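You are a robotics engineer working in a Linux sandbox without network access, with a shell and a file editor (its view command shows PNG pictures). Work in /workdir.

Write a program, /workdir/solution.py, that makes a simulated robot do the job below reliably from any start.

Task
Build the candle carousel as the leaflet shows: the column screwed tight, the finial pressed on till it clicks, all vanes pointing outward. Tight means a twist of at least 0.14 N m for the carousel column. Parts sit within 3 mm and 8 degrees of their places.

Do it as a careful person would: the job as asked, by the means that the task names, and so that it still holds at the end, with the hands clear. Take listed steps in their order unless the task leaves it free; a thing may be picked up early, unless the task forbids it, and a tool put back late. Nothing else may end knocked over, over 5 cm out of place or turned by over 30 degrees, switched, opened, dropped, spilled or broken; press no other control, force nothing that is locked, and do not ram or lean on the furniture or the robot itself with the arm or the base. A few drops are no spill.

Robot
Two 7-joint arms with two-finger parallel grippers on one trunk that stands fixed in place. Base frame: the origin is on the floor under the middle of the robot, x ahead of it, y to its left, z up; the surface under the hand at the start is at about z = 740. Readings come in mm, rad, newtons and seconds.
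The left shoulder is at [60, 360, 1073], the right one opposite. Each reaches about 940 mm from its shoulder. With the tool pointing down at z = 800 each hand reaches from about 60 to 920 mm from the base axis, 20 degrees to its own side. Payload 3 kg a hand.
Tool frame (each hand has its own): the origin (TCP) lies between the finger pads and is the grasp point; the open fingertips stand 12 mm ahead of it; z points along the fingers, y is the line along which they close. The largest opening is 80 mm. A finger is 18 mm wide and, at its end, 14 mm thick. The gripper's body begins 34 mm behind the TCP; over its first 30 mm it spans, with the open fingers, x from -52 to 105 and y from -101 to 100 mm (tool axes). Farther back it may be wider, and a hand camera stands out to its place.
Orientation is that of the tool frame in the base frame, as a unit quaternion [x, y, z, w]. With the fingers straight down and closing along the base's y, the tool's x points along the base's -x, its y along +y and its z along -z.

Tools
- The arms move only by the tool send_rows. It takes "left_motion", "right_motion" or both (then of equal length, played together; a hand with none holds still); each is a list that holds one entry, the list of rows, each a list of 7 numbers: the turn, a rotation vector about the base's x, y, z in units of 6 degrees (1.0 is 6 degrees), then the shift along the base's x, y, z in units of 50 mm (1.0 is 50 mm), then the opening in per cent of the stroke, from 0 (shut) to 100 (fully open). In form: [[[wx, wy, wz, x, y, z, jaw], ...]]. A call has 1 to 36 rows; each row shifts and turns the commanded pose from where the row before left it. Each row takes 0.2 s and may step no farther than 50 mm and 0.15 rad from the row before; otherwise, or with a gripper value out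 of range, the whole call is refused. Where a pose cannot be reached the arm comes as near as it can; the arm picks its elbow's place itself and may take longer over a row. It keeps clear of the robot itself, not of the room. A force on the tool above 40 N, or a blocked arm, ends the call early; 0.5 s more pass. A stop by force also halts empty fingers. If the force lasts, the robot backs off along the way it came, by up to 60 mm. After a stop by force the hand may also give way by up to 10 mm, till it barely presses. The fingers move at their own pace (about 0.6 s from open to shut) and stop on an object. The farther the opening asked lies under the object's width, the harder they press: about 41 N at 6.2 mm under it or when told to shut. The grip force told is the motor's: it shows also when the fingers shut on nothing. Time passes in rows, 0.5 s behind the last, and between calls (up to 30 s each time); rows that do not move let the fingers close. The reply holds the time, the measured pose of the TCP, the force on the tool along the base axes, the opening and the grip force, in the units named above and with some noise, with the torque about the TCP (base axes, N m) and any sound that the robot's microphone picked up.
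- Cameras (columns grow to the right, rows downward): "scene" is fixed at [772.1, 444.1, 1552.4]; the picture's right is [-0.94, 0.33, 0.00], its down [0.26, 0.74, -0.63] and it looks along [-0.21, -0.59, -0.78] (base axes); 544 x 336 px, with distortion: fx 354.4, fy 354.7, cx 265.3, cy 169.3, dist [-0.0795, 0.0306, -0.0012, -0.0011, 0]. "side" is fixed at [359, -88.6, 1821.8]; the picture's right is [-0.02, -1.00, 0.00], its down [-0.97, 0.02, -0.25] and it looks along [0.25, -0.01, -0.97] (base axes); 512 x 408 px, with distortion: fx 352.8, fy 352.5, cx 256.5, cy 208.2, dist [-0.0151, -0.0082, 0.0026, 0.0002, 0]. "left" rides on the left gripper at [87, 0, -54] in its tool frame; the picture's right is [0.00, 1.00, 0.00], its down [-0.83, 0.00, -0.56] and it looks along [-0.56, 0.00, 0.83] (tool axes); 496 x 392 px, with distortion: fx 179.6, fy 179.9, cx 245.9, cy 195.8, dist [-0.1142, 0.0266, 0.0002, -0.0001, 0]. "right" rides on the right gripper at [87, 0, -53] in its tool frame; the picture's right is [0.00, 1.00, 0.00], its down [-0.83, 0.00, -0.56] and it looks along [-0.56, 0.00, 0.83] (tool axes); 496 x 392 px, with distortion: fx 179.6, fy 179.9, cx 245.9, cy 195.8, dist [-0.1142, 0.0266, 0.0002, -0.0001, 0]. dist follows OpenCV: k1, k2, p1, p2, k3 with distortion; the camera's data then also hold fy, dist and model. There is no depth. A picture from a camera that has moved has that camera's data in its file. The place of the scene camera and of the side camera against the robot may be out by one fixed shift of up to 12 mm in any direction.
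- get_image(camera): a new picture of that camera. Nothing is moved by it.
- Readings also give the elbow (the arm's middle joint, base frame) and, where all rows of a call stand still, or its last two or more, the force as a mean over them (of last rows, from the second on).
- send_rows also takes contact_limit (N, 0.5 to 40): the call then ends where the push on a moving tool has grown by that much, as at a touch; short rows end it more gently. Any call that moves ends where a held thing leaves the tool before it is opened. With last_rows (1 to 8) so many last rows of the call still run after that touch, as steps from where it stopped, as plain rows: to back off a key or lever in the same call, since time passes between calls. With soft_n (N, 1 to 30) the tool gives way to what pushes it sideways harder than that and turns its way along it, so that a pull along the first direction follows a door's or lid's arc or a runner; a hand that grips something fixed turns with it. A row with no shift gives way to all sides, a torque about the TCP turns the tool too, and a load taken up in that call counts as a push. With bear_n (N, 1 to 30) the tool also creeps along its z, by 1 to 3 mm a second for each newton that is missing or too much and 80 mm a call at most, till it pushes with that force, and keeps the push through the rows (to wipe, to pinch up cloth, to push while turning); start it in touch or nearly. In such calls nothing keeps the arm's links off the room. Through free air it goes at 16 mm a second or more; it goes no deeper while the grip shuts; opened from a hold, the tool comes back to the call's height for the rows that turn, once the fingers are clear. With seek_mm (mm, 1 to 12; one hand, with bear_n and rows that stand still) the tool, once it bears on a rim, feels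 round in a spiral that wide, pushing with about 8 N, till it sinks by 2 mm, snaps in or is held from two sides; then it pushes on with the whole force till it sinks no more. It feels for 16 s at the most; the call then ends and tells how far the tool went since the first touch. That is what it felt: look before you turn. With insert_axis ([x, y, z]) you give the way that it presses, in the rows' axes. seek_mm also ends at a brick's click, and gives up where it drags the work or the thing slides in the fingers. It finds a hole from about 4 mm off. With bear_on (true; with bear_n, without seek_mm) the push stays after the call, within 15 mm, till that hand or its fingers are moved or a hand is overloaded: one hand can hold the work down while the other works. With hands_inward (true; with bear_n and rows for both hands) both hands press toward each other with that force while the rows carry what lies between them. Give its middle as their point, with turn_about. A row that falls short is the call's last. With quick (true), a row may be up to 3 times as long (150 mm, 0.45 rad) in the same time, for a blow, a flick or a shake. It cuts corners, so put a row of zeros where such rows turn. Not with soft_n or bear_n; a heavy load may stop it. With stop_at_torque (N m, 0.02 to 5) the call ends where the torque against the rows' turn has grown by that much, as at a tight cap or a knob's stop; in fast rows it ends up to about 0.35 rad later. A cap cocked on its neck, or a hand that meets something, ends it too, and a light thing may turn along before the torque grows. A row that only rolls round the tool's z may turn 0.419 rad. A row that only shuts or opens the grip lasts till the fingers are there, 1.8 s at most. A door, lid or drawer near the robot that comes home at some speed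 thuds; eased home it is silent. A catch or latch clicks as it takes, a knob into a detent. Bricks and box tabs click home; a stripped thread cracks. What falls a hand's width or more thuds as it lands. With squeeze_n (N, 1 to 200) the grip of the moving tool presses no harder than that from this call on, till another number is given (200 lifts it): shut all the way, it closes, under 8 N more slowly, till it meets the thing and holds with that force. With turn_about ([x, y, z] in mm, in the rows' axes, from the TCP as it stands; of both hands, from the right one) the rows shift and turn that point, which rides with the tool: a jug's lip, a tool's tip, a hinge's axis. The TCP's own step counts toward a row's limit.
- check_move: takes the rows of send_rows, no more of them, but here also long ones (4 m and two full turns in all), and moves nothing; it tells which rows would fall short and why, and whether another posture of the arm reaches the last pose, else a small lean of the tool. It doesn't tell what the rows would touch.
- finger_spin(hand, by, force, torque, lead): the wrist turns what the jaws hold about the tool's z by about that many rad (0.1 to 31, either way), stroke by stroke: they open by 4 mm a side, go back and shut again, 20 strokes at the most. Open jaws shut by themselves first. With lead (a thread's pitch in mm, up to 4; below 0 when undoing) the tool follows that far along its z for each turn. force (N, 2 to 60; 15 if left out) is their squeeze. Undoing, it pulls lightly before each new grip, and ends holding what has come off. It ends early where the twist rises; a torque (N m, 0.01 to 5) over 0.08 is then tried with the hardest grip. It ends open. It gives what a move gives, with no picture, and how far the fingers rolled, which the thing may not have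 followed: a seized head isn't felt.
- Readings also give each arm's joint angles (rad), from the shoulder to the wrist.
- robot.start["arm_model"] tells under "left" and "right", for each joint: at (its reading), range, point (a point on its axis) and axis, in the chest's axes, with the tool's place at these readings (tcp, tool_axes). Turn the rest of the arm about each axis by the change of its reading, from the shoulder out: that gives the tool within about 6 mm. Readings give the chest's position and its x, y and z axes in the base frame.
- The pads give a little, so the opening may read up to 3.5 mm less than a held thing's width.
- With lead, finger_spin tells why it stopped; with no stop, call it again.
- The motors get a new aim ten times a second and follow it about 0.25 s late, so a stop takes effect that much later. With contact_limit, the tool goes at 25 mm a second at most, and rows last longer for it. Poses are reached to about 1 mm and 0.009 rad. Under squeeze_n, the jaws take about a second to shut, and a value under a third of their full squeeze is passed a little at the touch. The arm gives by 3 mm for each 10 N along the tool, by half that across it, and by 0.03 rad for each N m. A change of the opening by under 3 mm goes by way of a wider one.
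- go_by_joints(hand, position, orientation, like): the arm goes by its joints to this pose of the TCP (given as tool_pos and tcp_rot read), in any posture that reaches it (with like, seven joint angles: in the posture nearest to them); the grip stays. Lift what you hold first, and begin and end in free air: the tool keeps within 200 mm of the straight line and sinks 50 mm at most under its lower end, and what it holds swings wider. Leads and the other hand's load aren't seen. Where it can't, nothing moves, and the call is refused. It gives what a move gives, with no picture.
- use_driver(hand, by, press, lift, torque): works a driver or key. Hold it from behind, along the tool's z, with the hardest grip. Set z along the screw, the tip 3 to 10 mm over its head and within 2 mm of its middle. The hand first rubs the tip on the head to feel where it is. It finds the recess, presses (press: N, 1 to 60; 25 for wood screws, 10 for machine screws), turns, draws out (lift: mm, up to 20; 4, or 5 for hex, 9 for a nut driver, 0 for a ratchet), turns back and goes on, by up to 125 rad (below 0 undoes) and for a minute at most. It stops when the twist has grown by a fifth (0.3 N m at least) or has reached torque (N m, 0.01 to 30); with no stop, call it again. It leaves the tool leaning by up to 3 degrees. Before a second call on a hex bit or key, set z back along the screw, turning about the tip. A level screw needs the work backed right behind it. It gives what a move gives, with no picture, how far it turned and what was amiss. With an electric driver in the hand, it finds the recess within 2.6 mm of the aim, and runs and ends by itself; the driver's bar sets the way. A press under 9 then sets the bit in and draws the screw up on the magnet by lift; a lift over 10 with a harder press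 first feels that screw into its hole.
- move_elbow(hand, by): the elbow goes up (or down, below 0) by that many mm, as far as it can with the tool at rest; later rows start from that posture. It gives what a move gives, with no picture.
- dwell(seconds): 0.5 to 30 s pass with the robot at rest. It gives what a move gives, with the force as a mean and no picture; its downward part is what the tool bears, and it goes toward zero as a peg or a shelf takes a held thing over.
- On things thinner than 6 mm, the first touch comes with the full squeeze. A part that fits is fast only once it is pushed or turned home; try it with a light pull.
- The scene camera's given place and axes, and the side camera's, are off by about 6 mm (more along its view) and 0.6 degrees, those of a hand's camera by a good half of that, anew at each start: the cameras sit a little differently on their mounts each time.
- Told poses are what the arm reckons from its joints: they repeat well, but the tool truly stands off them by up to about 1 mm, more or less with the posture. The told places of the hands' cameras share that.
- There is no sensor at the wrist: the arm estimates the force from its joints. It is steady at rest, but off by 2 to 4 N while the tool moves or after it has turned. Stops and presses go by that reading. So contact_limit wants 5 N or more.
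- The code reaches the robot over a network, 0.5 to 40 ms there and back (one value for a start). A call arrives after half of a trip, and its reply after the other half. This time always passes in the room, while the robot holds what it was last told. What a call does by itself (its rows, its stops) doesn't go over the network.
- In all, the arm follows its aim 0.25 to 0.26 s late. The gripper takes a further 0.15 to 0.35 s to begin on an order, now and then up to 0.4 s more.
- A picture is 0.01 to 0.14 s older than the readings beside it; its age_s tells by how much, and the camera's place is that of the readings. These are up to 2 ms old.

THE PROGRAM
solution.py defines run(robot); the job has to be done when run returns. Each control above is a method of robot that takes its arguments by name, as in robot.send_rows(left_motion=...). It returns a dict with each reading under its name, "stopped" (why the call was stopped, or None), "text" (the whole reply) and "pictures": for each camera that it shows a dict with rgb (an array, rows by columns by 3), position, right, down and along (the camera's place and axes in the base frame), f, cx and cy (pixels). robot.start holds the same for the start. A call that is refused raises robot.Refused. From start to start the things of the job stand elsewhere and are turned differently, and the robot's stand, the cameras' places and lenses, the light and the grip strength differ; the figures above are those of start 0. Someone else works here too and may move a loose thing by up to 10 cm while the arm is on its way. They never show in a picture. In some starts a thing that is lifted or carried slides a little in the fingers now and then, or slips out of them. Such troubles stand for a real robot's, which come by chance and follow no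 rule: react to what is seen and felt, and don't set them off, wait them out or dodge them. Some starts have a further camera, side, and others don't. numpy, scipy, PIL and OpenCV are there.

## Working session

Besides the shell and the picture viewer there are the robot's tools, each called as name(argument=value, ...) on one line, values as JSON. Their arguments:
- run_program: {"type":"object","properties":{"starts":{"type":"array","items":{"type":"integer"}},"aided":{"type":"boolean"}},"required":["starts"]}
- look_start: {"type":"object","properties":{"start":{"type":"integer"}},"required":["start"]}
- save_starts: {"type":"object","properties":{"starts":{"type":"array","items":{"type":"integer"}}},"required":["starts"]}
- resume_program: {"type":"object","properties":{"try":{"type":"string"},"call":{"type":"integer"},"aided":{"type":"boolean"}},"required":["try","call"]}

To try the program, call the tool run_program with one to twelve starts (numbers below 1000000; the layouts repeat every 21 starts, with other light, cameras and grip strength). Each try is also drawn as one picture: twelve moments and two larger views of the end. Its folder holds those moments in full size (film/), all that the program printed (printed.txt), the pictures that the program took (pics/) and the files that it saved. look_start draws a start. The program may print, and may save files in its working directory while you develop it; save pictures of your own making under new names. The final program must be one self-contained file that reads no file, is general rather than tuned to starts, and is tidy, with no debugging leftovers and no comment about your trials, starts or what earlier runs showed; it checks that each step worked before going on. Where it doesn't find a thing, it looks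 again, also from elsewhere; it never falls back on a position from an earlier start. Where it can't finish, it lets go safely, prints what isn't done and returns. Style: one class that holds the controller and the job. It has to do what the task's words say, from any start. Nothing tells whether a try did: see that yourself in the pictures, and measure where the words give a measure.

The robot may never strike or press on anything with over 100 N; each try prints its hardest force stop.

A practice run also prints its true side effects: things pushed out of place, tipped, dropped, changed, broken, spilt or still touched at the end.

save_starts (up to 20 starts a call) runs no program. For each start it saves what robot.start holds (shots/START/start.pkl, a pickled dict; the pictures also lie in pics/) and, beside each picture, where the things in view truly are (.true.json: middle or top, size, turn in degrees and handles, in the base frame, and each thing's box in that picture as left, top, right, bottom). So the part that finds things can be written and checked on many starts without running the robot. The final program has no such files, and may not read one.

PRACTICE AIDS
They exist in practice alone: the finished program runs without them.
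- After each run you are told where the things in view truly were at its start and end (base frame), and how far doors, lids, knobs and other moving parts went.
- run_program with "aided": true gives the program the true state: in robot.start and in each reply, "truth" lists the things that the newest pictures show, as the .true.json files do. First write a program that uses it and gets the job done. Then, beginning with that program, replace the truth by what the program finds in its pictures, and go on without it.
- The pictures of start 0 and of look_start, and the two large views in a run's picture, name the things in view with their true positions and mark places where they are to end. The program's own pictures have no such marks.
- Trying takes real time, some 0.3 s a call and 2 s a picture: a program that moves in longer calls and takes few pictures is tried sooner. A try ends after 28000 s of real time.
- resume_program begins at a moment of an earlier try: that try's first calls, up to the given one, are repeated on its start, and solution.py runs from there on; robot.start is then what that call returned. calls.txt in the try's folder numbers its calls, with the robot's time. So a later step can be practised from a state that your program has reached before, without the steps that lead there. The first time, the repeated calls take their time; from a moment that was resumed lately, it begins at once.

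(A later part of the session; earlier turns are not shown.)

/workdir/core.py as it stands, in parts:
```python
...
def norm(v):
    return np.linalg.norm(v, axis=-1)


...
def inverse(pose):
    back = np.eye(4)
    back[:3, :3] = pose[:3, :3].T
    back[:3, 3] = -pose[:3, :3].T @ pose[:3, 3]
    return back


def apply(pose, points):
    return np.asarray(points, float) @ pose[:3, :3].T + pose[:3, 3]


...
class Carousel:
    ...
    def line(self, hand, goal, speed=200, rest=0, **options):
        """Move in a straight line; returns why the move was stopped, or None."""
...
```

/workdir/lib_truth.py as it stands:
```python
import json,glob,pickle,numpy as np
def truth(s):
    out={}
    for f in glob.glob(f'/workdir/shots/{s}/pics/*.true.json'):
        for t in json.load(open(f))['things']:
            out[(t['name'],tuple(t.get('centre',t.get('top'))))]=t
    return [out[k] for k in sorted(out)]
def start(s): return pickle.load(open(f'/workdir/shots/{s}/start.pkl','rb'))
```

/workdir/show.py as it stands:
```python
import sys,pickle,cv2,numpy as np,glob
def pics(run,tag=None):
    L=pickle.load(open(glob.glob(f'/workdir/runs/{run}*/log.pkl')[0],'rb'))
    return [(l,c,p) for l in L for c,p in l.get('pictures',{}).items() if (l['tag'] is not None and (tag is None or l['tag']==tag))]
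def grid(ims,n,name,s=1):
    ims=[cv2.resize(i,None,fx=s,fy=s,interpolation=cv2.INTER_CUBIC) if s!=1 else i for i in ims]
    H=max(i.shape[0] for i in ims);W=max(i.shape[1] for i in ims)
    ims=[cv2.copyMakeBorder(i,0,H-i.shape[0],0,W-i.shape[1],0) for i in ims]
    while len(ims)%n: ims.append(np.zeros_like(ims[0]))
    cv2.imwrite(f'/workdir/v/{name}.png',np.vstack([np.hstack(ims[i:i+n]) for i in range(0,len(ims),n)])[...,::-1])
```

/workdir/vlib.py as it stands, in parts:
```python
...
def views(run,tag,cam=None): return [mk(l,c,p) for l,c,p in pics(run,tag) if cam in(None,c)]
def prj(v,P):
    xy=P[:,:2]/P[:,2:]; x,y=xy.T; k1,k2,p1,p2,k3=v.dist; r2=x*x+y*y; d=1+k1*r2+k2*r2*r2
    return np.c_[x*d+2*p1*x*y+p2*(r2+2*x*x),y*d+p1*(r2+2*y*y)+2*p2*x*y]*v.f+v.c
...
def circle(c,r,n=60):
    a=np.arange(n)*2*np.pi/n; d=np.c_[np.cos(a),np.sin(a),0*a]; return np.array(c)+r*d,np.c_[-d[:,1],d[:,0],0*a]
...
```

run_program(starts=[0,1,2,3,4,5,6,7,8,9,10])

```text
start 0: the program ran to its end; ended at 11 s after 11 calls; force stops 0; side effects: none; picture: runs/016_start0/film.png
truly, at the start (base frame, mm): carousel base middle [587.0, -150.0, 758.0], turned -90.0 degrees; tealight holder middle [584.0, 177.0, 746.0], turned -104.0 degrees; tall tealight middle [466.0, 112.0, 749.0], turned -79.0 degrees; tealight holder middle [728.0, 150.0, 746.0], turned -91.0 degrees; tall tealight middle [447.0, -75.0, 749.0], turned -30.0 degrees; tealight holder middle [543.0, -10.0, 746.0], turned -67.0 degrees; tall tealight middle [371.0, -49.0, 749.0], turned -135.0 degrees; vane hub middle [535.0, -353.0, 762.0], turned -155.0 degrees; blue vane middle [644.0, -344.0, 765.0], turned -94.0 degrees; blue vane middle [716.0, -209.0, 751.0], turned 69.0 degrees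; blue vane middle [688.0, 0.0, 751.0], turned -19.0 degrees; blue vane middle [658.0, -487.0, 769.0], turned 98.0 degrees; blue vane middle [435.0, -218.0, 751.0], turned 75.0 degrees; blue vane middle [793.0, -457.0, 751.0], turned -150.0 degrees; carousel column middle [489.0, -501.0, 811.0], turned -19.0 degrees; red finial middle [614.0, -530.0, 758.0], turned 167.0 degrees
truly, at the end (base frame, mm): carousel base middle [587.0, -150.0, 758.0], turned -90.0 degrees; tealight holder middle [584.0, 177.0, 746.0], turned -104.0 degrees; tall tealight middle [466.0, 112.0, 749.0], turned -79.0 degrees; tealight holder middle [728.0, 150.0, 746.0], turned -91.0 degrees; tall tealight middle [447.0, -75.0, 749.0], turned -30.0 degrees; tealight holder middle [543.0, -10.0, 746.0], turned -67.0 degrees; tall tealight middle [371.0, -49.0, 749.0], turned -135.0 degrees; vane hub middle [535.0, -353.0, 762.0], turned -155.0 degrees; blue vane middle [644.0, -344.0, 765.0], turned -94.0 degrees; blue vane middle [716.0, -209.0, 751.0], turned 69.0 degrees; blue vane middle [688.0, 0.0, 751.0], turned -19.0 degrees; blue vane middle [658.0, -487.0, 769.0], turned 98.0 degrees; blue vane middle [435.0, -218.0, 751.0], turned 75.0 degrees; blue vane middle [793.0, -457.0, 751.0], turned -150.0 degrees; carousel column middle [489.0, -501.0, 811.0], turned -19.0 degrees; red finial middle [614.0, -530.0, 758.0], turned 167.0 degrees
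10.7

start 1: the program ran to its end; ended at 9 s after 11 calls; force stops 0; side effects: none; picture: runs/016_start1/film.png
truly, at the start (base frame, mm): carousel base middle [637.0, -150.0, 758.0], turned -90.0 degrees; tealight holder middle [598.0, 0.0, 746.0], turned -124.0 degrees; tall tealight middle [552.0, 130.0, 749.0], turned 86.0 degrees; tealight holder middle [472.0, 63.0, 746.0], turned 93.0 degrees; tall tealight middle [759.0, 16.0, 749.0], turned -71.0 degrees; tealight holder middle [687.0, 88.0, 746.0], turned -15.0 degrees; tall tealight middle [758.0, 158.0, 749.0], turned -46.0 degrees; vane hub middle [398.0, -229.0, 762.0], turned -73.0 degrees; blue vane middle [774.0, -543.0, 751.0], turned 40.0 degrees; blue vane middle [771.0, -257.0, 751.0], turned 178.0 degrees; blue vane middle [774.0, -192.0, 751.0], turned 39.0 degrees; blue vane middle [664.0, -546.0, 751.0], turned 113.0 degrees; blue vane middle [536.0, -304.0, 751.0], turned 150.0 degrees; blue vane middle [610.0, -430.0, 751.0], turned 106.0 degrees; carousel column middle [485.0, -523.0, 811.0], turned -116.0 degrees; red finial middle [597.0, -581.0, 758.0], turned -80.0 degrees
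truly, at the end (base frame, mm): carousel base middle [637.0, -150.0, 758.0], turned -90.0 degrees; tealight holder middle [598.0, 0.0, 746.0], turned -124.0 degrees; tall tealight middle [552.0, 130.0, 749.0], turned 86.0 degrees; tealight holder middle [472.0, 63.0, 746.0], turned 93.0 degrees; tall tealight middle [759.0, 16.0, 749.0], turned -71.0 degrees; tealight holder middle [687.0, 88.0, 746.0], turned -15.0 degrees; tall tealight middle [758.0, 158.0, 749.0], turned -46.0 degrees; vane hub middle [398.0, -229.0, 762.0], turned -73.0 degrees; blue vane middle [774.0, -543.0, 751.0], turned 40.0 degrees; blue vane middle [771.0, -257.0, 751.0], turned 178.0 degrees; blue vane middle [774.0, -192.0, 751.0], turned 39.0 degrees; blue vane middle [664.0, -546.0, 751.0], turned 113.0 degrees; blue vane middle [536.0, -304.0, 751.0], turned 150.0 degrees; blue vane middle [610.0, -430.0, 751.0], turned 106.0 degrees; carousel column middle [485.0, -523.0, 811.0], turned -116.0 degrees; red finial middle [597.0, -581.0, 758.0], turned -80.0 degrees
8.7

start 2: the program ran to its end; ended at 9 s after 11 calls; force stops 0; side effects: none; picture: runs/016_start2/film.png
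truly, at the start (base frame, mm): carousel base middle [654.0, -204.0, 758.0], turned -88.0 degrees; tealight holder middle [580.0, -21.0, 746.0], turned 99.0 degrees; tall tealight middle [822.0, -115.0, 749.0], turned -91.0 degrees; tealight holder middle [809.0, -276.0, 746.0], turned -69.0 degrees; tall tealight middle [728.0, 141.0, 749.0], turned 107.0 degrees; tealight holder middle [491.0, 71.0, 746.0], turned -59.0 degrees; tall tealight middle [736.0, -47.0, 749.0], turned -56.0 degrees; vane hub middle [540.0, -434.0, 762.0], turned -75.0 degrees; blue vane middle [559.0, -531.0, 751.0], turned -2.0 degrees; blue vane middle [482.0, -265.0, 751.0], turned -148.0 degrees; blue vane middle [816.0, -382.0, 765.0], turned -90.0 degrees; blue vane middle [832.0, -617.0, 751.0], turned -69.0 degrees; blue vane middle [900.0, -456.0, 751.0], turned -12.0 degrees; blue vane middle [671.0, -514.0, 751.0], turned 80.0 degrees; carousel column middle [457.0, -524.0, 811.0], turned 99.0 degrees; red finial middle [660.0, -360.0, 758.0], turned -66.0 degrees
truly, at the end (base frame, mm): carousel base middle [654.0, -204.0, 758.0], turned -88.0 degrees; tealight holder middle [580.0, -21.0, 746.0], turned 99.0 degrees; tall tealight middle [822.0, -115.0, 749.0], turned -91.0 degrees; tealight holder middle [809.0, -276.0, 746.0], turned -69.0 degrees; tall tealight middle [728.0, 141.0, 749.0], turned 107.0 degrees; tealight holder middle [491.0, 71.0, 746.0], turned -59.0 degrees; tall tealight middle [736.0, -47.0, 749.0], turned -56.0 degrees; vane hub middle [540.0, -434.0, 762.0], turned -75.0 degrees; blue vane middle [559.0, -531.0, 751.0], turned -2.0 degrees; blue vane middle [482.0, -265.0, 751.0], turned -148.0 degrees; blue vane middle [816.0, -382.0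, 765.0], turned -90.0 degrees; blue vane middle [832.0, -617.0, 751.0], turned -69.0 degrees; blue vane middle [900.0, -456.0, 751.0], turned -12.0 degrees; blue vane middle [671.0, -514.0, 751.0], turned 80.0 degrees; carousel column middle [457.0, -524.0, 811.0], turned 99.0 degrees; red finial middle [660.0, -360.0, 758.0], turned -66.0 degrees
9.3

start 3: the program ran to its end; ended at 9 s after 11 calls; force stops 0; side effects: none; picture: runs/016_start3/film.png
truly, at the start (base frame, mm): carousel base middle [587.0, -150.0, 758.0], turned -90.0 degrees; tealight holder middle [405.0, 118.0, 746.0], turned 131.0 degrees; tall tealight middle [393.0, -193.0, 749.0], turned 59.0 degrees; tealight holder middle [597.0, 212.0, 746.0], turned -84.0 degrees; tall tealight middle [627.0, 105.0, 749.0], turned 101.0 degrees; tealight holder middle [698.0, 26.0, 746.0], turned 141.0 degrees; tall tealight middle [737.0, -103.0, 749.0], turned -139.0 degrees; vane hub middle [428.0, -282.0, 762.0], turned -89.0 degrees; blue vane middle [646.0, -327.0, 765.0], turned -91.0 degrees; blue vane middle [696.0, -328.0, 765.0], turned -91.0 degrees; blue vane middle [600.0, 38.0, 751.0], turned 16.0 degrees; blue vane middle [594.0, -527.0, 751.0], turned 35.0 degrees; blue vane middle [837.0, -419.0, 751.0], turned 90.0 degrees; blue vane middle [430.0, -487.0, 751.0], turned 1.0 degrees; carousel column middle [387.0, -370.0, 811.0], turned -129.0 degrees; red finial middle [494.0, -383.0, 758.0], turned -100.0 degrees
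truly, at the end (base frame, mm): carousel base middle [587.0, -150.0, 758.0], turned -90.0 degrees; tealight holder middle [405.0, 118.0, 746.0], turned 131.0 degrees; tall tealight middle [393.0, -193.0, 749.0], turned 59.0 degrees; tealight holder middle [597.0, 212.0, 746.0], turned -84.0 degrees; tall tealight middle [627.0, 105.0, 749.0], turned 101.0 degrees; tealight holder middle [698.0, 26.0, 746.0], turned 141.0 degrees; tall tealight middle [737.0, -103.0, 749.0], turned -139.0 degrees; vane hub middle [428.0, -282.0, 762.0], turned -89.0 degrees; blue vane middle [646.0, -327.0, 765.0], turned -91.0 degrees; blue vane middle [696.0, -328.0, 765.0], turned -91.0 degrees; blue vane middle [600.0, 38.0, 751.0], turned 16.0 degrees; blue vane middle [594.0, -527.0, 751.0], turned 35.0 degrees; blue vane middle [837.0, -419.0, 751.0], turned 90.0 degrees; blue vane middle [430.0, -487.0, 751.0], turned 1.0 degrees; carousel column middle [387.0, -370.0, 811.0], turned -129.0 degrees; red finial middle [494.0, -383.0, 758.0], turned -100.0 degrees
8.9

start 4: the program ran to its end; ended at 9 s after 11 calls; force stops 0; side effects: none; picture: runs/016_start4/film.png
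truly, at the start (base frame, mm): carousel base middle [687.0, -200.0, 758.0], turned -90.0 degrees; tealight holder middle [528.0, -136.0, 746.0], turned 155.0 degrees; tall tealight middle [818.0, -116.0, 749.0], turned -19.0 degrees; tealight holder middle [494.0, -228.0, 746.0], turned 31.0 degrees; tall tealight middle [716.0, -32.0, 749.0], turned 9.0 degrees; tealight holder middle [597.0, 35.0, 746.0], turned -138.0 degrees; tall tealight middle [737.0, 98.0, 749.0], turned -97.0 degrees; vane hub middle [627.0, -365.0, 762.0], turned -89.0 degrees; blue vane middle [804.0, -635.0, 751.0], turned -102.0 degrees; blue vane middle [828.0, -336.0, 751.0], turned -32.0 degrees; blue vane middle [928.0, -472.0, 751.0], turned -22.0 degrees; blue vane middle [429.0, -525.0, 751.0], turned 146.0 degrees; blue vane middle [536.0, -666.0, 751.0], turned -179.0 degrees; blue vane middle [814.0, -499.0, 765.0], turned -88.0 degrees; carousel column middle [533.0, -347.0, 811.0], turned -30.0 degrees; red finial middle [472.0, -366.0, 758.0], turned -54.0 degrees
truly, at the end (base frame, mm): carousel base middle [687.0, -200.0, 758.0], turned -90.0 degrees; tealight holder middle [528.0, -136.0, 746.0], turned 155.0 degrees; tall tealight middle [818.0, -116.0, 749.0], turned -19.0 degrees; tealight holder middle [494.0, -228.0, 746.0], turned 31.0 degrees; tall tealight middle [716.0, -32.0, 749.0], turned 9.0 degrees; tealight holder middle [597.0, 35.0, 746.0], turned -138.0 degrees; tall tealight middle [737.0, 98.0, 749.0], turned -97.0 degrees; vane hub middle [627.0, -365.0, 762.0], turned -89.0 degrees; blue vane middle [804.0, -635.0, 751.0], turned -102.0 degrees; blue vane middle [828.0, -336.0, 751.0], turned -32.0 degrees; blue vane middle [928.0, -472.0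, 751.0], turned -22.0 degrees; blue vane middle [429.0, -525.0, 751.0], turned 146.0 degrees; blue vane middle [536.0, -666.0, 751.0], turned -179.0 degrees; blue vane middle [814.0, -499.0, 765.0], turned -88.0 degrees; carousel column middle [533.0, -347.0, 811.0], turned -30.0 degrees; red finial middle [472.0, -366.0, 758.0], turned -54.0 degrees
9.1

start 5: the program ran to its end; ended at 10 s after 11 calls; force stops 0; side effects: none; picture: runs/016_start5/film.png
truly, at the start (base frame, mm): carousel base middle [640.0, -269.0, 758.0], turned -91.0 degrees; tealight holder middle [783.0, -128.0, 746.0], turned 114.0 degrees; tall tealight middle [766.0, 22.0, 749.0], turned -90.0 degrees; tealight holder middle [629.0, -63.0, 746.0], turned -68.0 degrees; tall tealight middle [442.0, -227.0, 749.0], turned -108.0 degrees; tealight holder middle [710.0, -96.0, 746.0], turned 172.0 degrees; tall tealight middle [607.0, 55.0, 749.0], turned 47.0 degrees; vane hub middle [520.0, -88.0, 762.0], turned 153.0 degrees; blue vane middle [524.0, -495.0, 751.0], turned 57.0 degrees; blue vane middle [873.0, -587.0, 751.0], turned -134.0 degrees; blue vane middle [776.0, -335.0, 751.0], turned 57.0 degrees; blue vane middle [644.0, -504.0, 766.0], turned -38.0 degrees; blue vane middle [569.0, -609.0, 751.0], turned -170.0 degrees; blue vane middle [662.0, -643.0, 751.0], turned 136.0 degrees; carousel column middle [543.0, -677.0, 811.0], turned -109.0 degrees; red finial middle [531.0, -391.0, 758.0], turned -9.0 degrees
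truly, at the end (base frame, mm): carousel base middle [640.0, -269.0, 758.0], turned -91.0 degrees; tealight holder middle [783.0, -128.0, 746.0], turned 114.0 degrees; tall tealight middle [766.0, 22.0, 749.0], turned -90.0 degrees; tealight holder middle [629.0, -63.0, 746.0], turned -68.0 degrees; tall tealight middle [442.0, -227.0, 749.0], turned -108.0 degrees; tealight holder middle [710.0, -96.0, 746.0], turned 172.0 degrees; tall tealight middle [607.0, 55.0, 749.0], turned 47.0 degrees; vane hub middle [520.0, -88.0, 762.0], turned 153.0 degrees; blue vane middle [524.0, -495.0, 751.0], turned 57.0 degrees; blue vane middle [873.0, -587.0, 751.0], turned -134.0 degrees; blue vane middle [776.0, -335.0, 751.0], turned 57.0 degrees; blue vane middle [644.0, -504.0, 766.0], turned -38.0 degrees; blue vane middle [569.0, -609.0, 751.0], turned -170.0 degrees; blue vane middle [662.0, -643.0, 751.0], turned 136.0 degrees; carousel column middle [543.0, -677.0, 811.0], turned -109.0 degrees; red finial middle [531.0, -391.0, 758.0], turned -9.0 degrees
9.9

start 6: the program ran to its end; ended at 10 s after 11 calls; force stops 0; side effects: none; picture: runs/016_start6/film.png
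truly, at the start (base frame, mm): carousel base middle [574.0, -138.0, 758.0], turned 175.0 degrees; tealight holder middle [582.0, 124.0, 746.0], turned -128.0 degrees; tall tealight middle [744.0, 212.0, 749.0], turned 127.0 degrees; tealight holder middle [485.0, 17.0, 746.0], turned -165.0 degrees; tall tealight middle [749.0, 20.0, 749.0], turned 76.0 degrees; tealight holder middle [601.0, 22.0, 746.0], turned -80.0 degrees; tall tealight middle [580.0, 203.0, 749.0], turned -2.0 degrees; vane hub middle [488.0, -298.0, 762.0], turned -2.0 degrees; blue vane middle [716.0, -523.0, 761.0], turned 97.0 degrees; blue vane middle [720.0, -246.0, 751.0], turned 142.0 degrees; blue vane middle [767.0, -69.0, 751.0], turned -74.0 degrees; blue vane middle [554.0, -416.0, 751.0], turned 152.0 degrees; blue vane middle [779.0, -431.0, 758.0], turned 160.0 degrees; blue vane middle [567.0, -618.0, 751.0], turned 179.0 degrees; carousel column middle [623.0, -542.0, 811.0], turned -123.0 degrees; red finial middle [562.0, -490.0, 758.0], turned -160.0 degrees
truly, at the end (base frame, mm): carousel base middle [574.0, -138.0, 758.0], turned 175.0 degrees; tealight holder middle [582.0, 124.0, 746.0], turned -128.0 degrees; tall tealight middle [744.0, 212.0, 749.0], turned 127.0 degrees; tealight holder middle [485.0, 17.0, 746.0], turned -165.0 degrees; tall tealight middle [749.0, 20.0, 749.0], turned 76.0 degrees; tealight holder middle [601.0, 22.0, 746.0], turned -80.0 degrees; tall tealight middle [580.0, 203.0, 749.0], turned -2.0 degrees; vane hub middle [488.0, -298.0, 762.0], turned -2.0 degrees; blue vane middle [716.0, -523.0, 761.0], turned 97.0 degrees; blue vane middle [720.0, -246.0, 751.0], turned 142.0 degrees; blue vane middle [767.0, -69.0, 751.0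], turned -74.0 degrees; blue vane middle [554.0, -416.0, 751.0], turned 152.0 degrees; blue vane middle [779.0, -431.0, 758.0], turned 160.0 degrees; blue vane middle [567.0, -618.0, 751.0], turned 179.0 degrees; carousel column middle [623.0, -542.0, 811.0], turned -123.0 degrees; red finial middle [562.0, -490.0, 758.0], turned -160.0 degrees
10.1

start 7: the program ran to its end; ended at 9 s after 11 calls; force stops 0; side effects: none; picture: runs/016_start7/film.png
truly, at the start (base frame, mm): carousel base middle [632.0, -201.0, 758.0], turned -96.0 degrees; tealight holder middle [777.0, -40.0, 746.0], turned 8.0 degrees; tall tealight middle [497.0, -28.0, 749.0], turned 85.0 degrees; tealight holder middle [390.0, -99.0, 746.0], turned 127.0 degrees; tall tealight middle [629.0, 85.0, 749.0], turned 74.0 degrees; tealight holder middle [735.0, 54.0, 746.0], turned 2.0 degrees; tall tealight middle [781.0, -189.0, 749.0], turned -34.0 degrees; vane hub middle [571.0, -428.0, 762.0], turned -88.0 degrees; blue vane middle [682.0, -698.0, 751.0], turned -27.0 degrees; blue vane middle [713.0, -458.0, 765.0], turned -94.0 degrees; blue vane middle [442.0, -254.0, 751.0], turned 103.0 degrees; blue vane middle [738.0, -384.0, 749.0], turned 168.0 degrees; blue vane middle [366.0, -377.0, 751.0], turned 130.0 degrees; blue vane middle [869.0, -537.0, 751.0], turned 39.0 degrees; carousel column middle [361.0, -468.0, 811.0], turned 141.0 degrees; red finial middle [605.0, -569.0, 758.0], turned -96.0 degrees
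truly, at the end (base frame, mm): carousel base middle [632.0, -201.0, 758.0], turned -96.0 degrees; tealight holder middle [777.0, -40.0, 746.0], turned 8.0 degrees; tall tealight middle [497.0, -28.0, 749.0], turned 85.0 degrees; tealight holder middle [390.0, -99.0, 746.0], turned 127.0 degrees; tall tealight middle [629.0, 85.0, 749.0], turned 74.0 degrees; tealight holder middle [735.0, 54.0, 746.0], turned 2.0 degrees; tall tealight middle [781.0, -189.0, 749.0], turned -34.0 degrees; vane hub middle [571.0, -428.0, 762.0], turned -88.0 degrees; blue vane middle [682.0, -698.0, 751.0], turned -27.0 degrees; blue vane middle [713.0, -458.0, 765.0], turned -94.0 degrees; blue vane middle [442.0, -254.0, 751.0], turned 103.0 degrees; blue vane middle [738.0, -384.0, 749.0], turned 168.0 degrees; blue vane middle [366.0, -377.0, 751.0], turned 130.0 degrees; blue vane middle [869.0, -537.0, 751.0], turned 39.0 degrees; carousel column middle [361.0, -468.0, 811.0], turned 141.0 degrees; red finial middle [605.0, -569.0, 758.0], turned -96.0 degrees
9.0

start 8: the program ran to its end; ended at 9 s after 11 calls; force stops 0; side effects: none; picture: runs/016_start8/film.png
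truly, at the start (base frame, mm): carousel base middle [774.0, -52.0, 758.0], turned 176.0 degrees; tealight holder middle [530.0, 15.0, 746.0], turned 20.0 degrees; tall tealight middle [636.0, 45.0, 749.0], turned -180.0 degrees; tealight holder middle [830.0, 92.0, 746.0], turned -179.0 degrees; tall tealight middle [529.0, 191.0, 749.0], turned -67.0 degrees; tealight holder middle [506.0, -130.0, 746.0], turned -111.0 degrees; tall tealight middle [688.0, 192.0, 749.0], turned 147.0 degrees; vane hub middle [619.0, -285.0, 762.0], turned -87.0 degrees; blue vane middle [623.0, -399.0, 751.0], turned -138.0 degrees; blue vane middle [653.0, -166.0, 751.0], turned -95.0 degrees; blue vane middle [697.0, -585.0, 751.0], turned 66.0 degrees; blue vane middle [925.0, -497.0, 751.0], turned -52.0 degrees; blue vane middle [813.0, -475.0, 757.0], turned 46.0 degrees; blue vane middle [628.0, -565.0, 751.0], turned -92.0 degrees; carousel column middle [430.0, -222.0, 811.0], turned -171.0 degrees; red finial middle [499.0, -364.0, 758.0], turned -176.0 degrees
truly, at the end (base frame, mm): carousel base middle [774.0, -52.0, 758.0], turned 176.0 degrees; tealight holder middle [530.0, 15.0, 746.0], turned 20.0 degrees; tall tealight middle [636.0, 45.0, 749.0], turned -180.0 degrees; tealight holder middle [830.0, 92.0, 746.0], turned -179.0 degrees; tall tealight middle [529.0, 191.0, 749.0], turned -67.0 degrees; tealight holder middle [506.0, -130.0, 746.0], turned -111.0 degrees; tall tealight middle [688.0, 192.0, 749.0], turned 147.0 degrees; vane hub middle [619.0, -285.0, 762.0], turned -87.0 degrees; blue vane middle [623.0, -399.0, 751.0], turned -138.0 degrees; blue vane middle [653.0, -166.0, 751.0], turned -95.0 degrees; blue vane middle [697.0, -585.0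, 751.0], turned 66.0 degrees; blue vane middle [925.0, -497.0, 751.0], turned -52.0 degrees; blue vane middle [813.0, -475.0, 757.0], turned 46.0 degrees; blue vane middle [628.0, -565.0, 751.0], turned -92.0 degrees; carousel column middle [430.0, -222.0, 811.0], turned -171.0 degrees; red finial middle [499.0, -364.0, 758.0], turned -176.0 degrees
9.0

start 9: the program ran to its end; ended at 10 s after 11 calls; force stops 0; side effects: none; picture: runs/016_start9/film.png
truly, at the start (base frame, mm): carousel base middle [587.0, -150.0, 758.0], turned -90.0 degrees; tealight holder middle [516.0, 151.0, 746.0], turned 170.0 degrees; tall tealight middle [725.0, 16.0, 749.0], turned -137.0 degrees; tealight holder middle [396.0, -148.0, 746.0], turned -141.0 degrees; tall tealight middle [551.0, -12.0, 749.0], turned 133.0 degrees; tealight holder middle [479.0, -13.0, 746.0], turned 161.0 degrees; tall tealight middle [634.0, -4.0, 749.0], turned 5.0 degrees; vane hub middle [392.0, -380.0, 762.0], turned -130.0 degrees; blue vane middle [394.0, -242.0, 751.0], turned -176.0 degrees; blue vane middle [604.0, -286.0, 751.0], turned 169.0 degrees; blue vane middle [530.0, -407.0, 751.0], turned -50.0 degrees; blue vane middle [539.0, -532.0, 751.0], turned -171.0 degrees; blue vane middle [628.0, -551.0, 751.0], turned 132.0 degrees; blue vane middle [832.0, -458.0, 751.0], turned -12.0 degrees; carousel column middle [440.0, -521.0, 811.0], turned -28.0 degrees; red finial middle [716.0, -177.0, 758.0], turned 107.0 degrees
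truly, at the end (base frame, mm): carousel base middle [587.0, -150.0, 758.0], turned -90.0 degrees; tealight holder middle [516.0, 151.0, 746.0], turned 170.0 degrees; tall tealight middle [725.0, 16.0, 749.0], turned -137.0 degrees; tealight holder middle [396.0, -148.0, 746.0], turned -141.0 degrees; tall tealight middle [551.0, -12.0, 749.0], turned 133.0 degrees; tealight holder middle [479.0, -13.0, 746.0], turned 161.0 degrees; tall tealight middle [634.0, -4.0, 749.0], turned 5.0 degrees; vane hub middle [392.0, -380.0, 762.0], turned -130.0 degrees; blue vane middle [394.0, -242.0, 751.0], turned -176.0 degrees; blue vane middle [604.0, -286.0, 751.0], turned 169.0 degrees; blue vane middle [530.0, -407.0, 751.0], turned -50.0 degrees; blue vane middle [539.0, -532.0, 751.0], turned -171.0 degrees; blue vane middle [628.0, -551.0, 751.0], turned 132.0 degrees; blue vane middle [832.0, -458.0, 751.0], turned -12.0 degrees; carousel column middle [440.0, -521.0, 811.0], turned -28.0 degrees; red finial middle [716.0, -177.0, 758.0], turned 107.0 degrees
10.5

start 10: the program ran to its end; ended at 9 s after 11 calls; force stops 0; side effects: none; picture: runs/016_start10/film.png
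truly, at the start (base frame, mm): carousel base middle [590.0, -205.0, 758.0], turned -86.0 degrees; tealight holder middle [462.0, -69.0, 746.0], turned 6.0 degrees; tall tealight middle [383.0, 118.0, 749.0], turned 102.0 degrees; tealight holder middle [558.0, 27.0, 746.0], turned -40.0 degrees; tall tealight middle [507.0, 175.0, 749.0], turned 32.0 degrees; tealight holder middle [659.0, -6.0, 746.0], turned 32.0 degrees; tall tealight middle [730.0, -100.0, 749.0], turned 20.0 degrees; vane hub middle [395.0, -199.0, 762.0], turned -106.0 degrees; blue vane middle [656.0, -626.0, 751.0], turned -125.0 degrees; blue vane middle [833.0, -525.0, 751.0], turned -1.0 degrees; blue vane middle [383.0, -445.0, 751.0], turned 147.0 degrees; blue vane middle [591.0, -389.0, 751.0], turned 77.0 degrees; blue vane middle [410.0, -548.0, 751.0], turned 63.0 degrees; blue vane middle [712.0, -218.0, 751.0], turned 96.0 degrees; carousel column middle [453.0, -328.0, 811.0], turned 91.0 degrees; red finial middle [491.0, -416.0, 758.0], turned -175.0 degrees
truly, at the end (base frame, mm): carousel base middle [590.0, -205.0, 758.0], turned -86.0 degrees; tealight holder middle [462.0, -69.0, 746.0], turned 6.0 degrees; tall tealight middle [383.0, 118.0, 749.0], turned 102.0 degrees; tealight holder middle [558.0, 27.0, 746.0], turned -40.0 degrees; tall tealight middle [507.0, 175.0, 749.0], turned 32.0 degrees; tealight holder middle [659.0, -6.0, 746.0], turned 32.0 degrees; tall tealight middle [730.0, -100.0, 749.0], turned 20.0 degrees; vane hub middle [395.0, -199.0, 762.0], turned -106.0 degrees; blue vane middle [656.0, -626.0, 751.0], turned -125.0 degrees; blue vane middle [833.0, -525.0, 751.0], turned -1.0 degrees; blue vane middle [383.0, -445.0, 751.0], turned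 147.0 degrees; blue vane middle [591.0, -389.0, 751.0], turned 77.0 degrees; blue vane middle [410.0, -548.0, 751.0], turned 63.0 degrees; blue vane middle [712.0, -218.0, 751.0], turned 96.0 degrees; carousel column middle [453.0, -328.0, 811.0], turned 91.0 degrees; red finial middle [491.0, -416.0, 758.0], turned -175.0 degrees
8.6
```

```bash
cd /workdir
python3 -c "
from show import *
ims=[]
for s in (1,2,4,5,6,8):
    P=pics('016_start%d/'%s if 0 else '016_start%d'%s,'survey'); ims+=[P[i][2]['rgb'][:330] for i in (0,3,4)]
grid(ims,3,'a',1.1)" ; ls -d runs/016_start1*
```

```text
runs/016_start1
runs/016_start10
```

View /workdir/v/a.png

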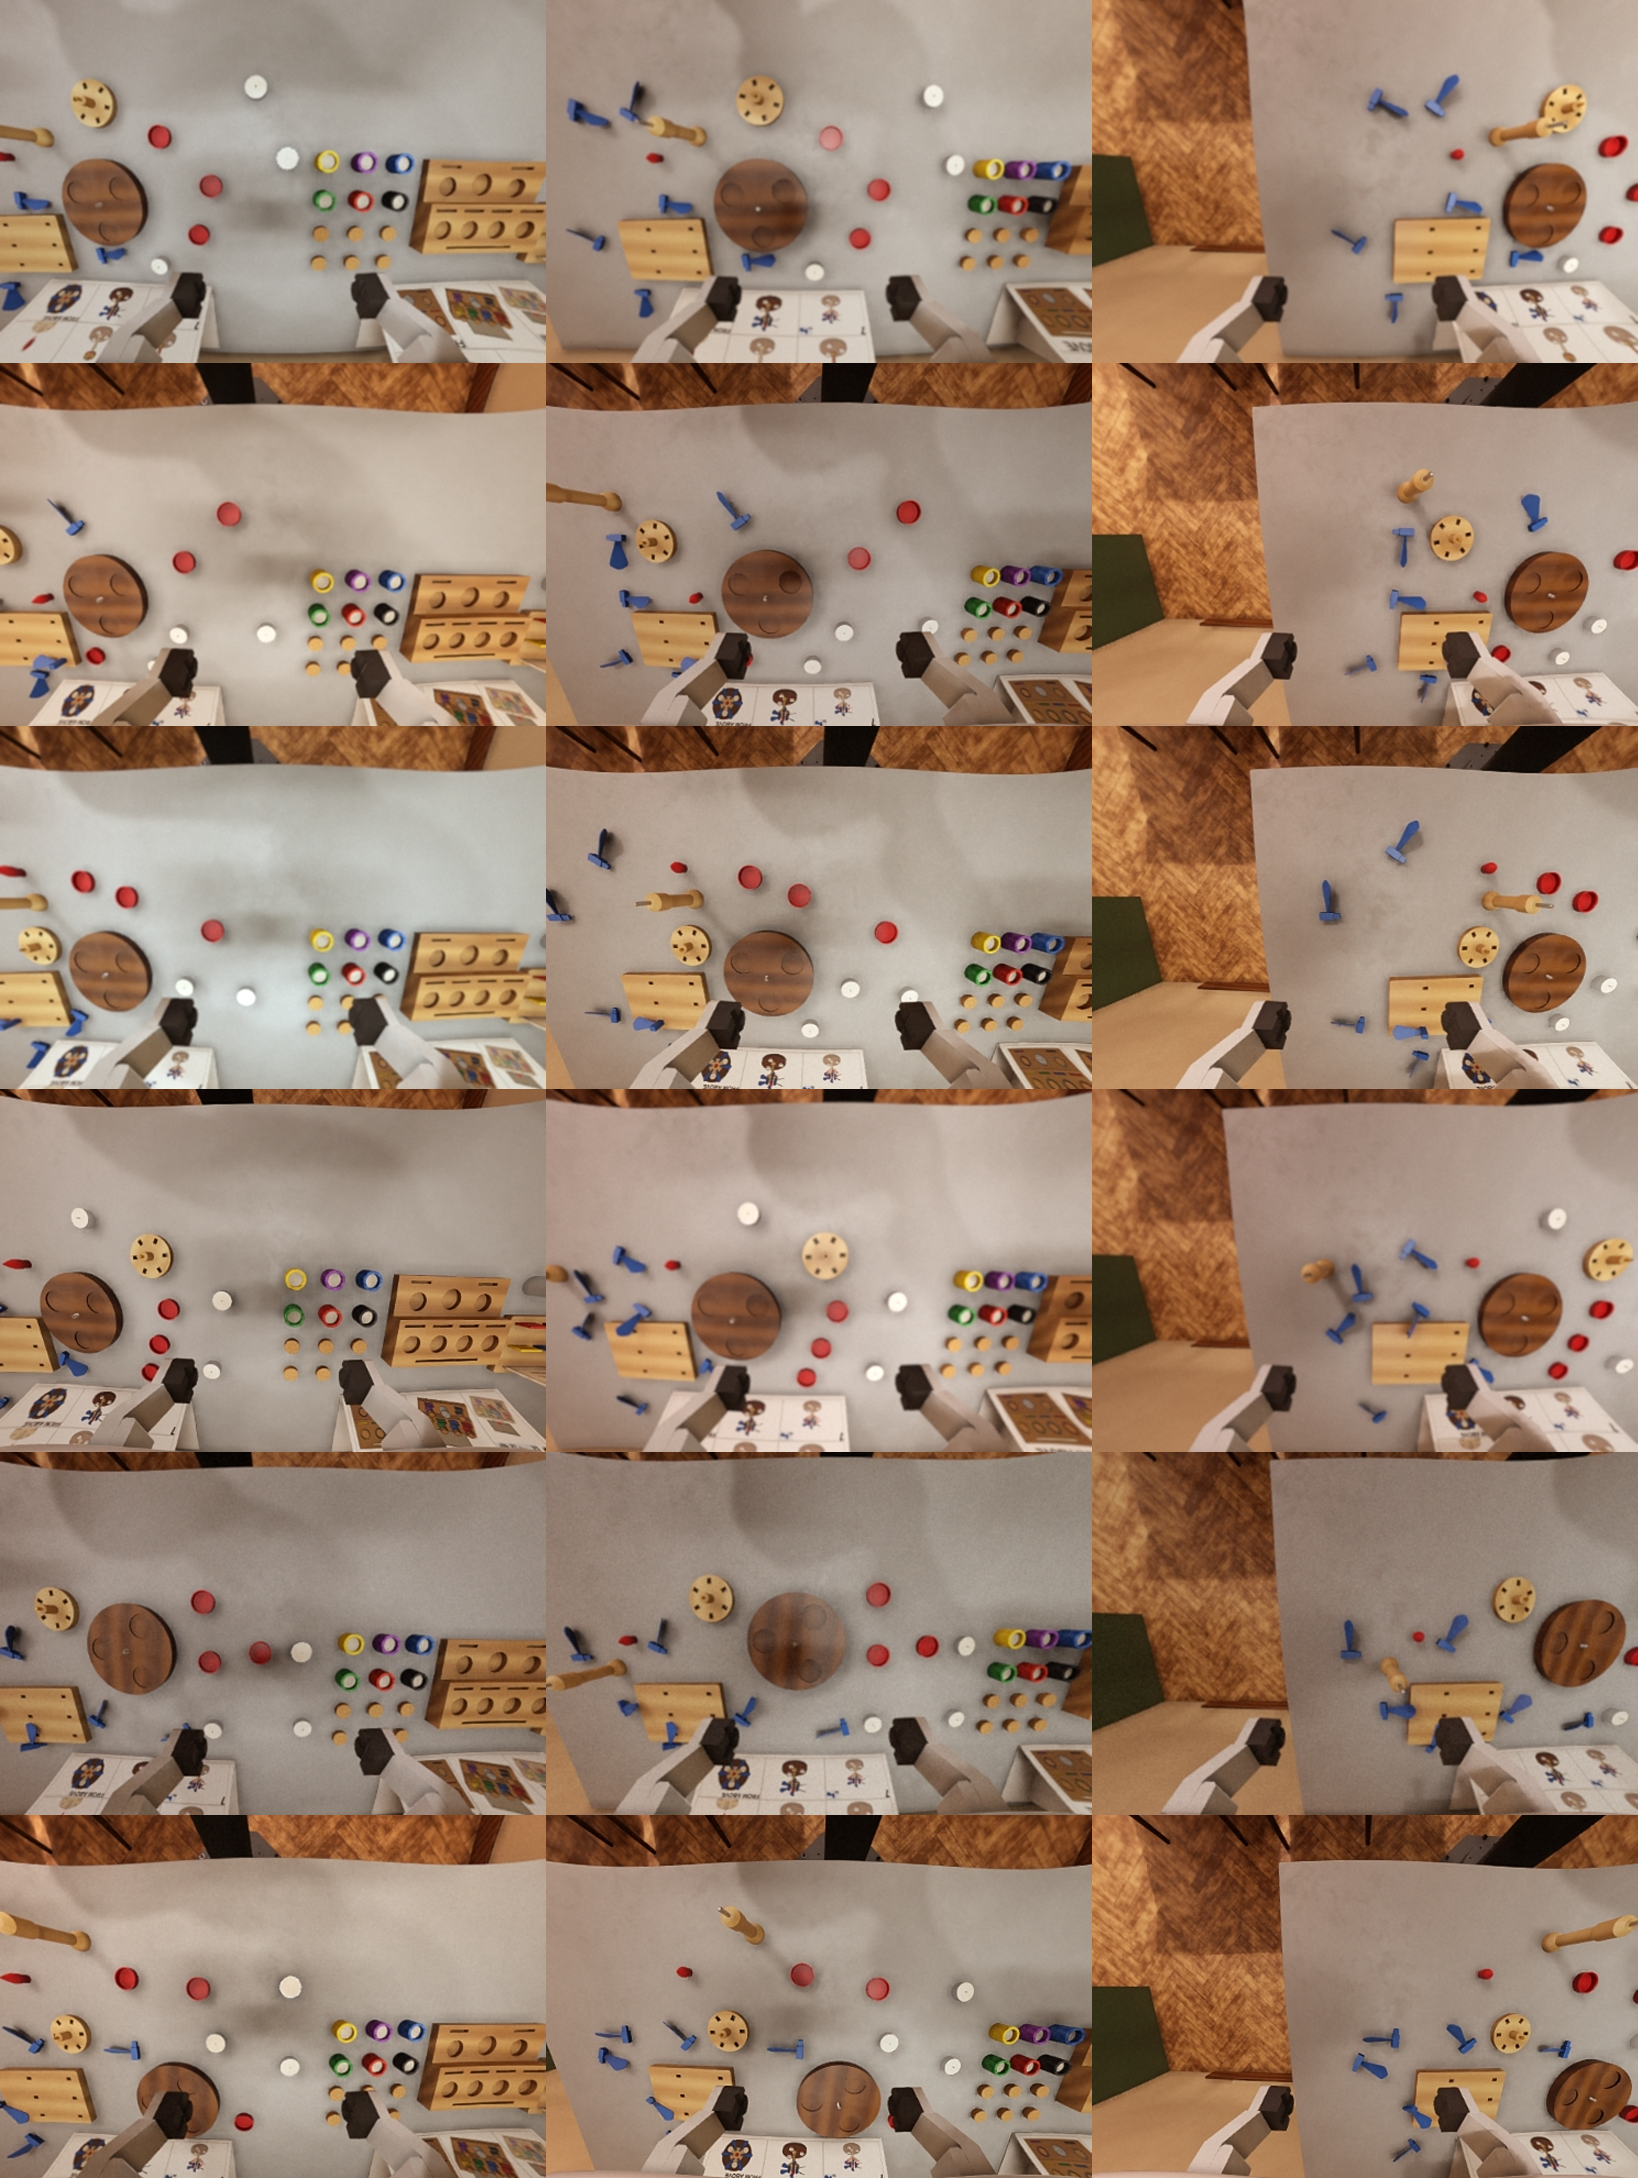

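```bash
cd /workdir; sed -i "s#glob.glob(f'/workdir/runs/{run}\*/log.pkl')\[0\]#sorted(glob.glob(f'/workdir/runs/{run}*/log.pkl'),key=len)[0]#" show.py
cat > c1.py <<'EOF'
from vlib import *
from lib_truth import truth
import matplotlib; matplotlib.use('Agg')
EOF
python3 c1.py 2>&1 | tail -1
cat > c1.py <<'EOF'
from vlib import *
from lib_truth import truth
S={}
rng=np.random.default_rng(0)
for s in range(11):
    T=truth(s)
    for v in views('016_start%d'%s,'survey'):
        im=v.rgb.astype(np.float32)+6; L=np.log(im); ab=np.dstack([L[...,0]-L[...,1],L[...,1]-L[...,2]])
        g=ab[:320].reshape(-1,2); c=np.median(g,0)
        for k in(.2,.1,.06): c=np.median(g[norm(g-c)<k],0)
        ab=ab-c; lum=L.mean(2); bg=np.log(cv2.medianBlur((im.mean(2)-6).astype(np.uint8),61)+6.)
        S.setdefault('cast',[]).append([*c,0])
        C=inverse(v.alt)
        def add(n,P):
            uv=prj(v,apply(C,P)); ok=(abs(apply(C,P)[:,:2]/apply(C,P)[:,2:]).max(1)<1.6)&(uv[:,0]>3)&(uv[:,0]<492)&(uv[:,1]>3)&(uv[:,1]<228); u=np.round(uv[ok]).astype(int)
            S.setdefault(n,[]).extend(np.c_[ab[u[:,1],u[:,0]],(lum-bg)[u[:,1],u[:,0]]])
        for t in T:
            c0=np.array(t['centre']); r,z={'carousel base':(55,764),'tealight holder':(8,748),'tall tealight':(7,756),'vane hub':(15,754),'carousel column':(2,800),'red finial':(1,755),'blue vane':(2,None)}[t['name']]
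            if z: c0[2]=z
            add(t['name'],c0+np.c_[rng.uniform(-r,r,(20,2)),np.zeros(20)])
        add('table',np.c_[rng.uniform(300,340,100),rng.uniform(-700,300,100),np.full(100,740)])
for n,a in S.items():
    a=np.array(a); print('%-16s'%n,*[np.percentile(a[:,k],[2,10,50,90,98]) for k in range(3)])
im=np.full((700,900,3),255,np.uint8)
for (n,col) in {'carousel base':(90,40,0),'tealight holder':(255,0,0),'vane hub':(220,180,0),'carousel column':(0,160,0),'red finial':(255,0,255),'blue vane':(0,0,255),'table':(128,128,128),'tall tealight':(0,200,200)}.items():
    for a,b,_ in S[n][::2]: cv2.circle(im,(int(300+300*a),int(400-300*b)),1,col,-1)
for k in np.arange(-1,2,.5): cv2.line(im,(int(300+300*k),0),(int(300+300*k),700),(200,200,200)); cv2.line(im,(0,int(400-300*k)),(900,int(400-300*k)),(200,200,200))
grid([im],1,'a')
EOF
python3 c1.py
```

```text
ModuleNotFoundError: No module named 'matplotlib'
cast             [0.01 0.07 0.1  0.13 0.25] [0.04 0.07 0.09 0.12 0.19] [0. 0. 0. 0. 0.]
blue vane        [-0.54 -0.44 -0.1   0.09  0.13] [-0.65 -0.61 -0.33  0.02  0.08] [-1.57 -1.08 -0.63 -0.27 -0.07]
carousel base    [0.18 0.28 0.38 0.47 0.52] [0.11 0.2  0.35 0.61 0.68] [-0.56 -0.35 -0.13  0.01  0.07]
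carousel column  [0.11 0.22 0.31 0.38 0.41] [0.28 0.41 0.52 0.59 0.65] [-0.73 -0.69 -0.54 -0.24  0.14]
red finial       [0.72 1.03 1.37 1.6  1.66] [-0.    0.01  0.06  0.14  0.17] [-1.49 -1.36 -1.11 -0.75 -0.63]
tall tealight    [-0.12 -0.07 -0.05 -0.02  0.01] [-0.05 -0.04 -0.01  0.03  0.06] [0.08 0.22 0.29 0.35 0.38]
tealight holder  [0.49 0.72 1.21 1.62 2.07] [-0.07 -0.03  0.    0.05  0.1 ] [-1.91 -1.12 -0.81 -0.41 -0.19]
vane hub         [0.09 0.12 0.2  0.38 0.44] [0.2  0.27 0.41 0.7  0.9 ] [-0.97 -0.71 -0.16 -0.    0.06]
table            [-0.03 -0.01  0.02  0.05  0.08] [-0.02 -0.01  0.01  0.03  0.05] [-0.08 -0.03 -0.    0.02  0.04]
```

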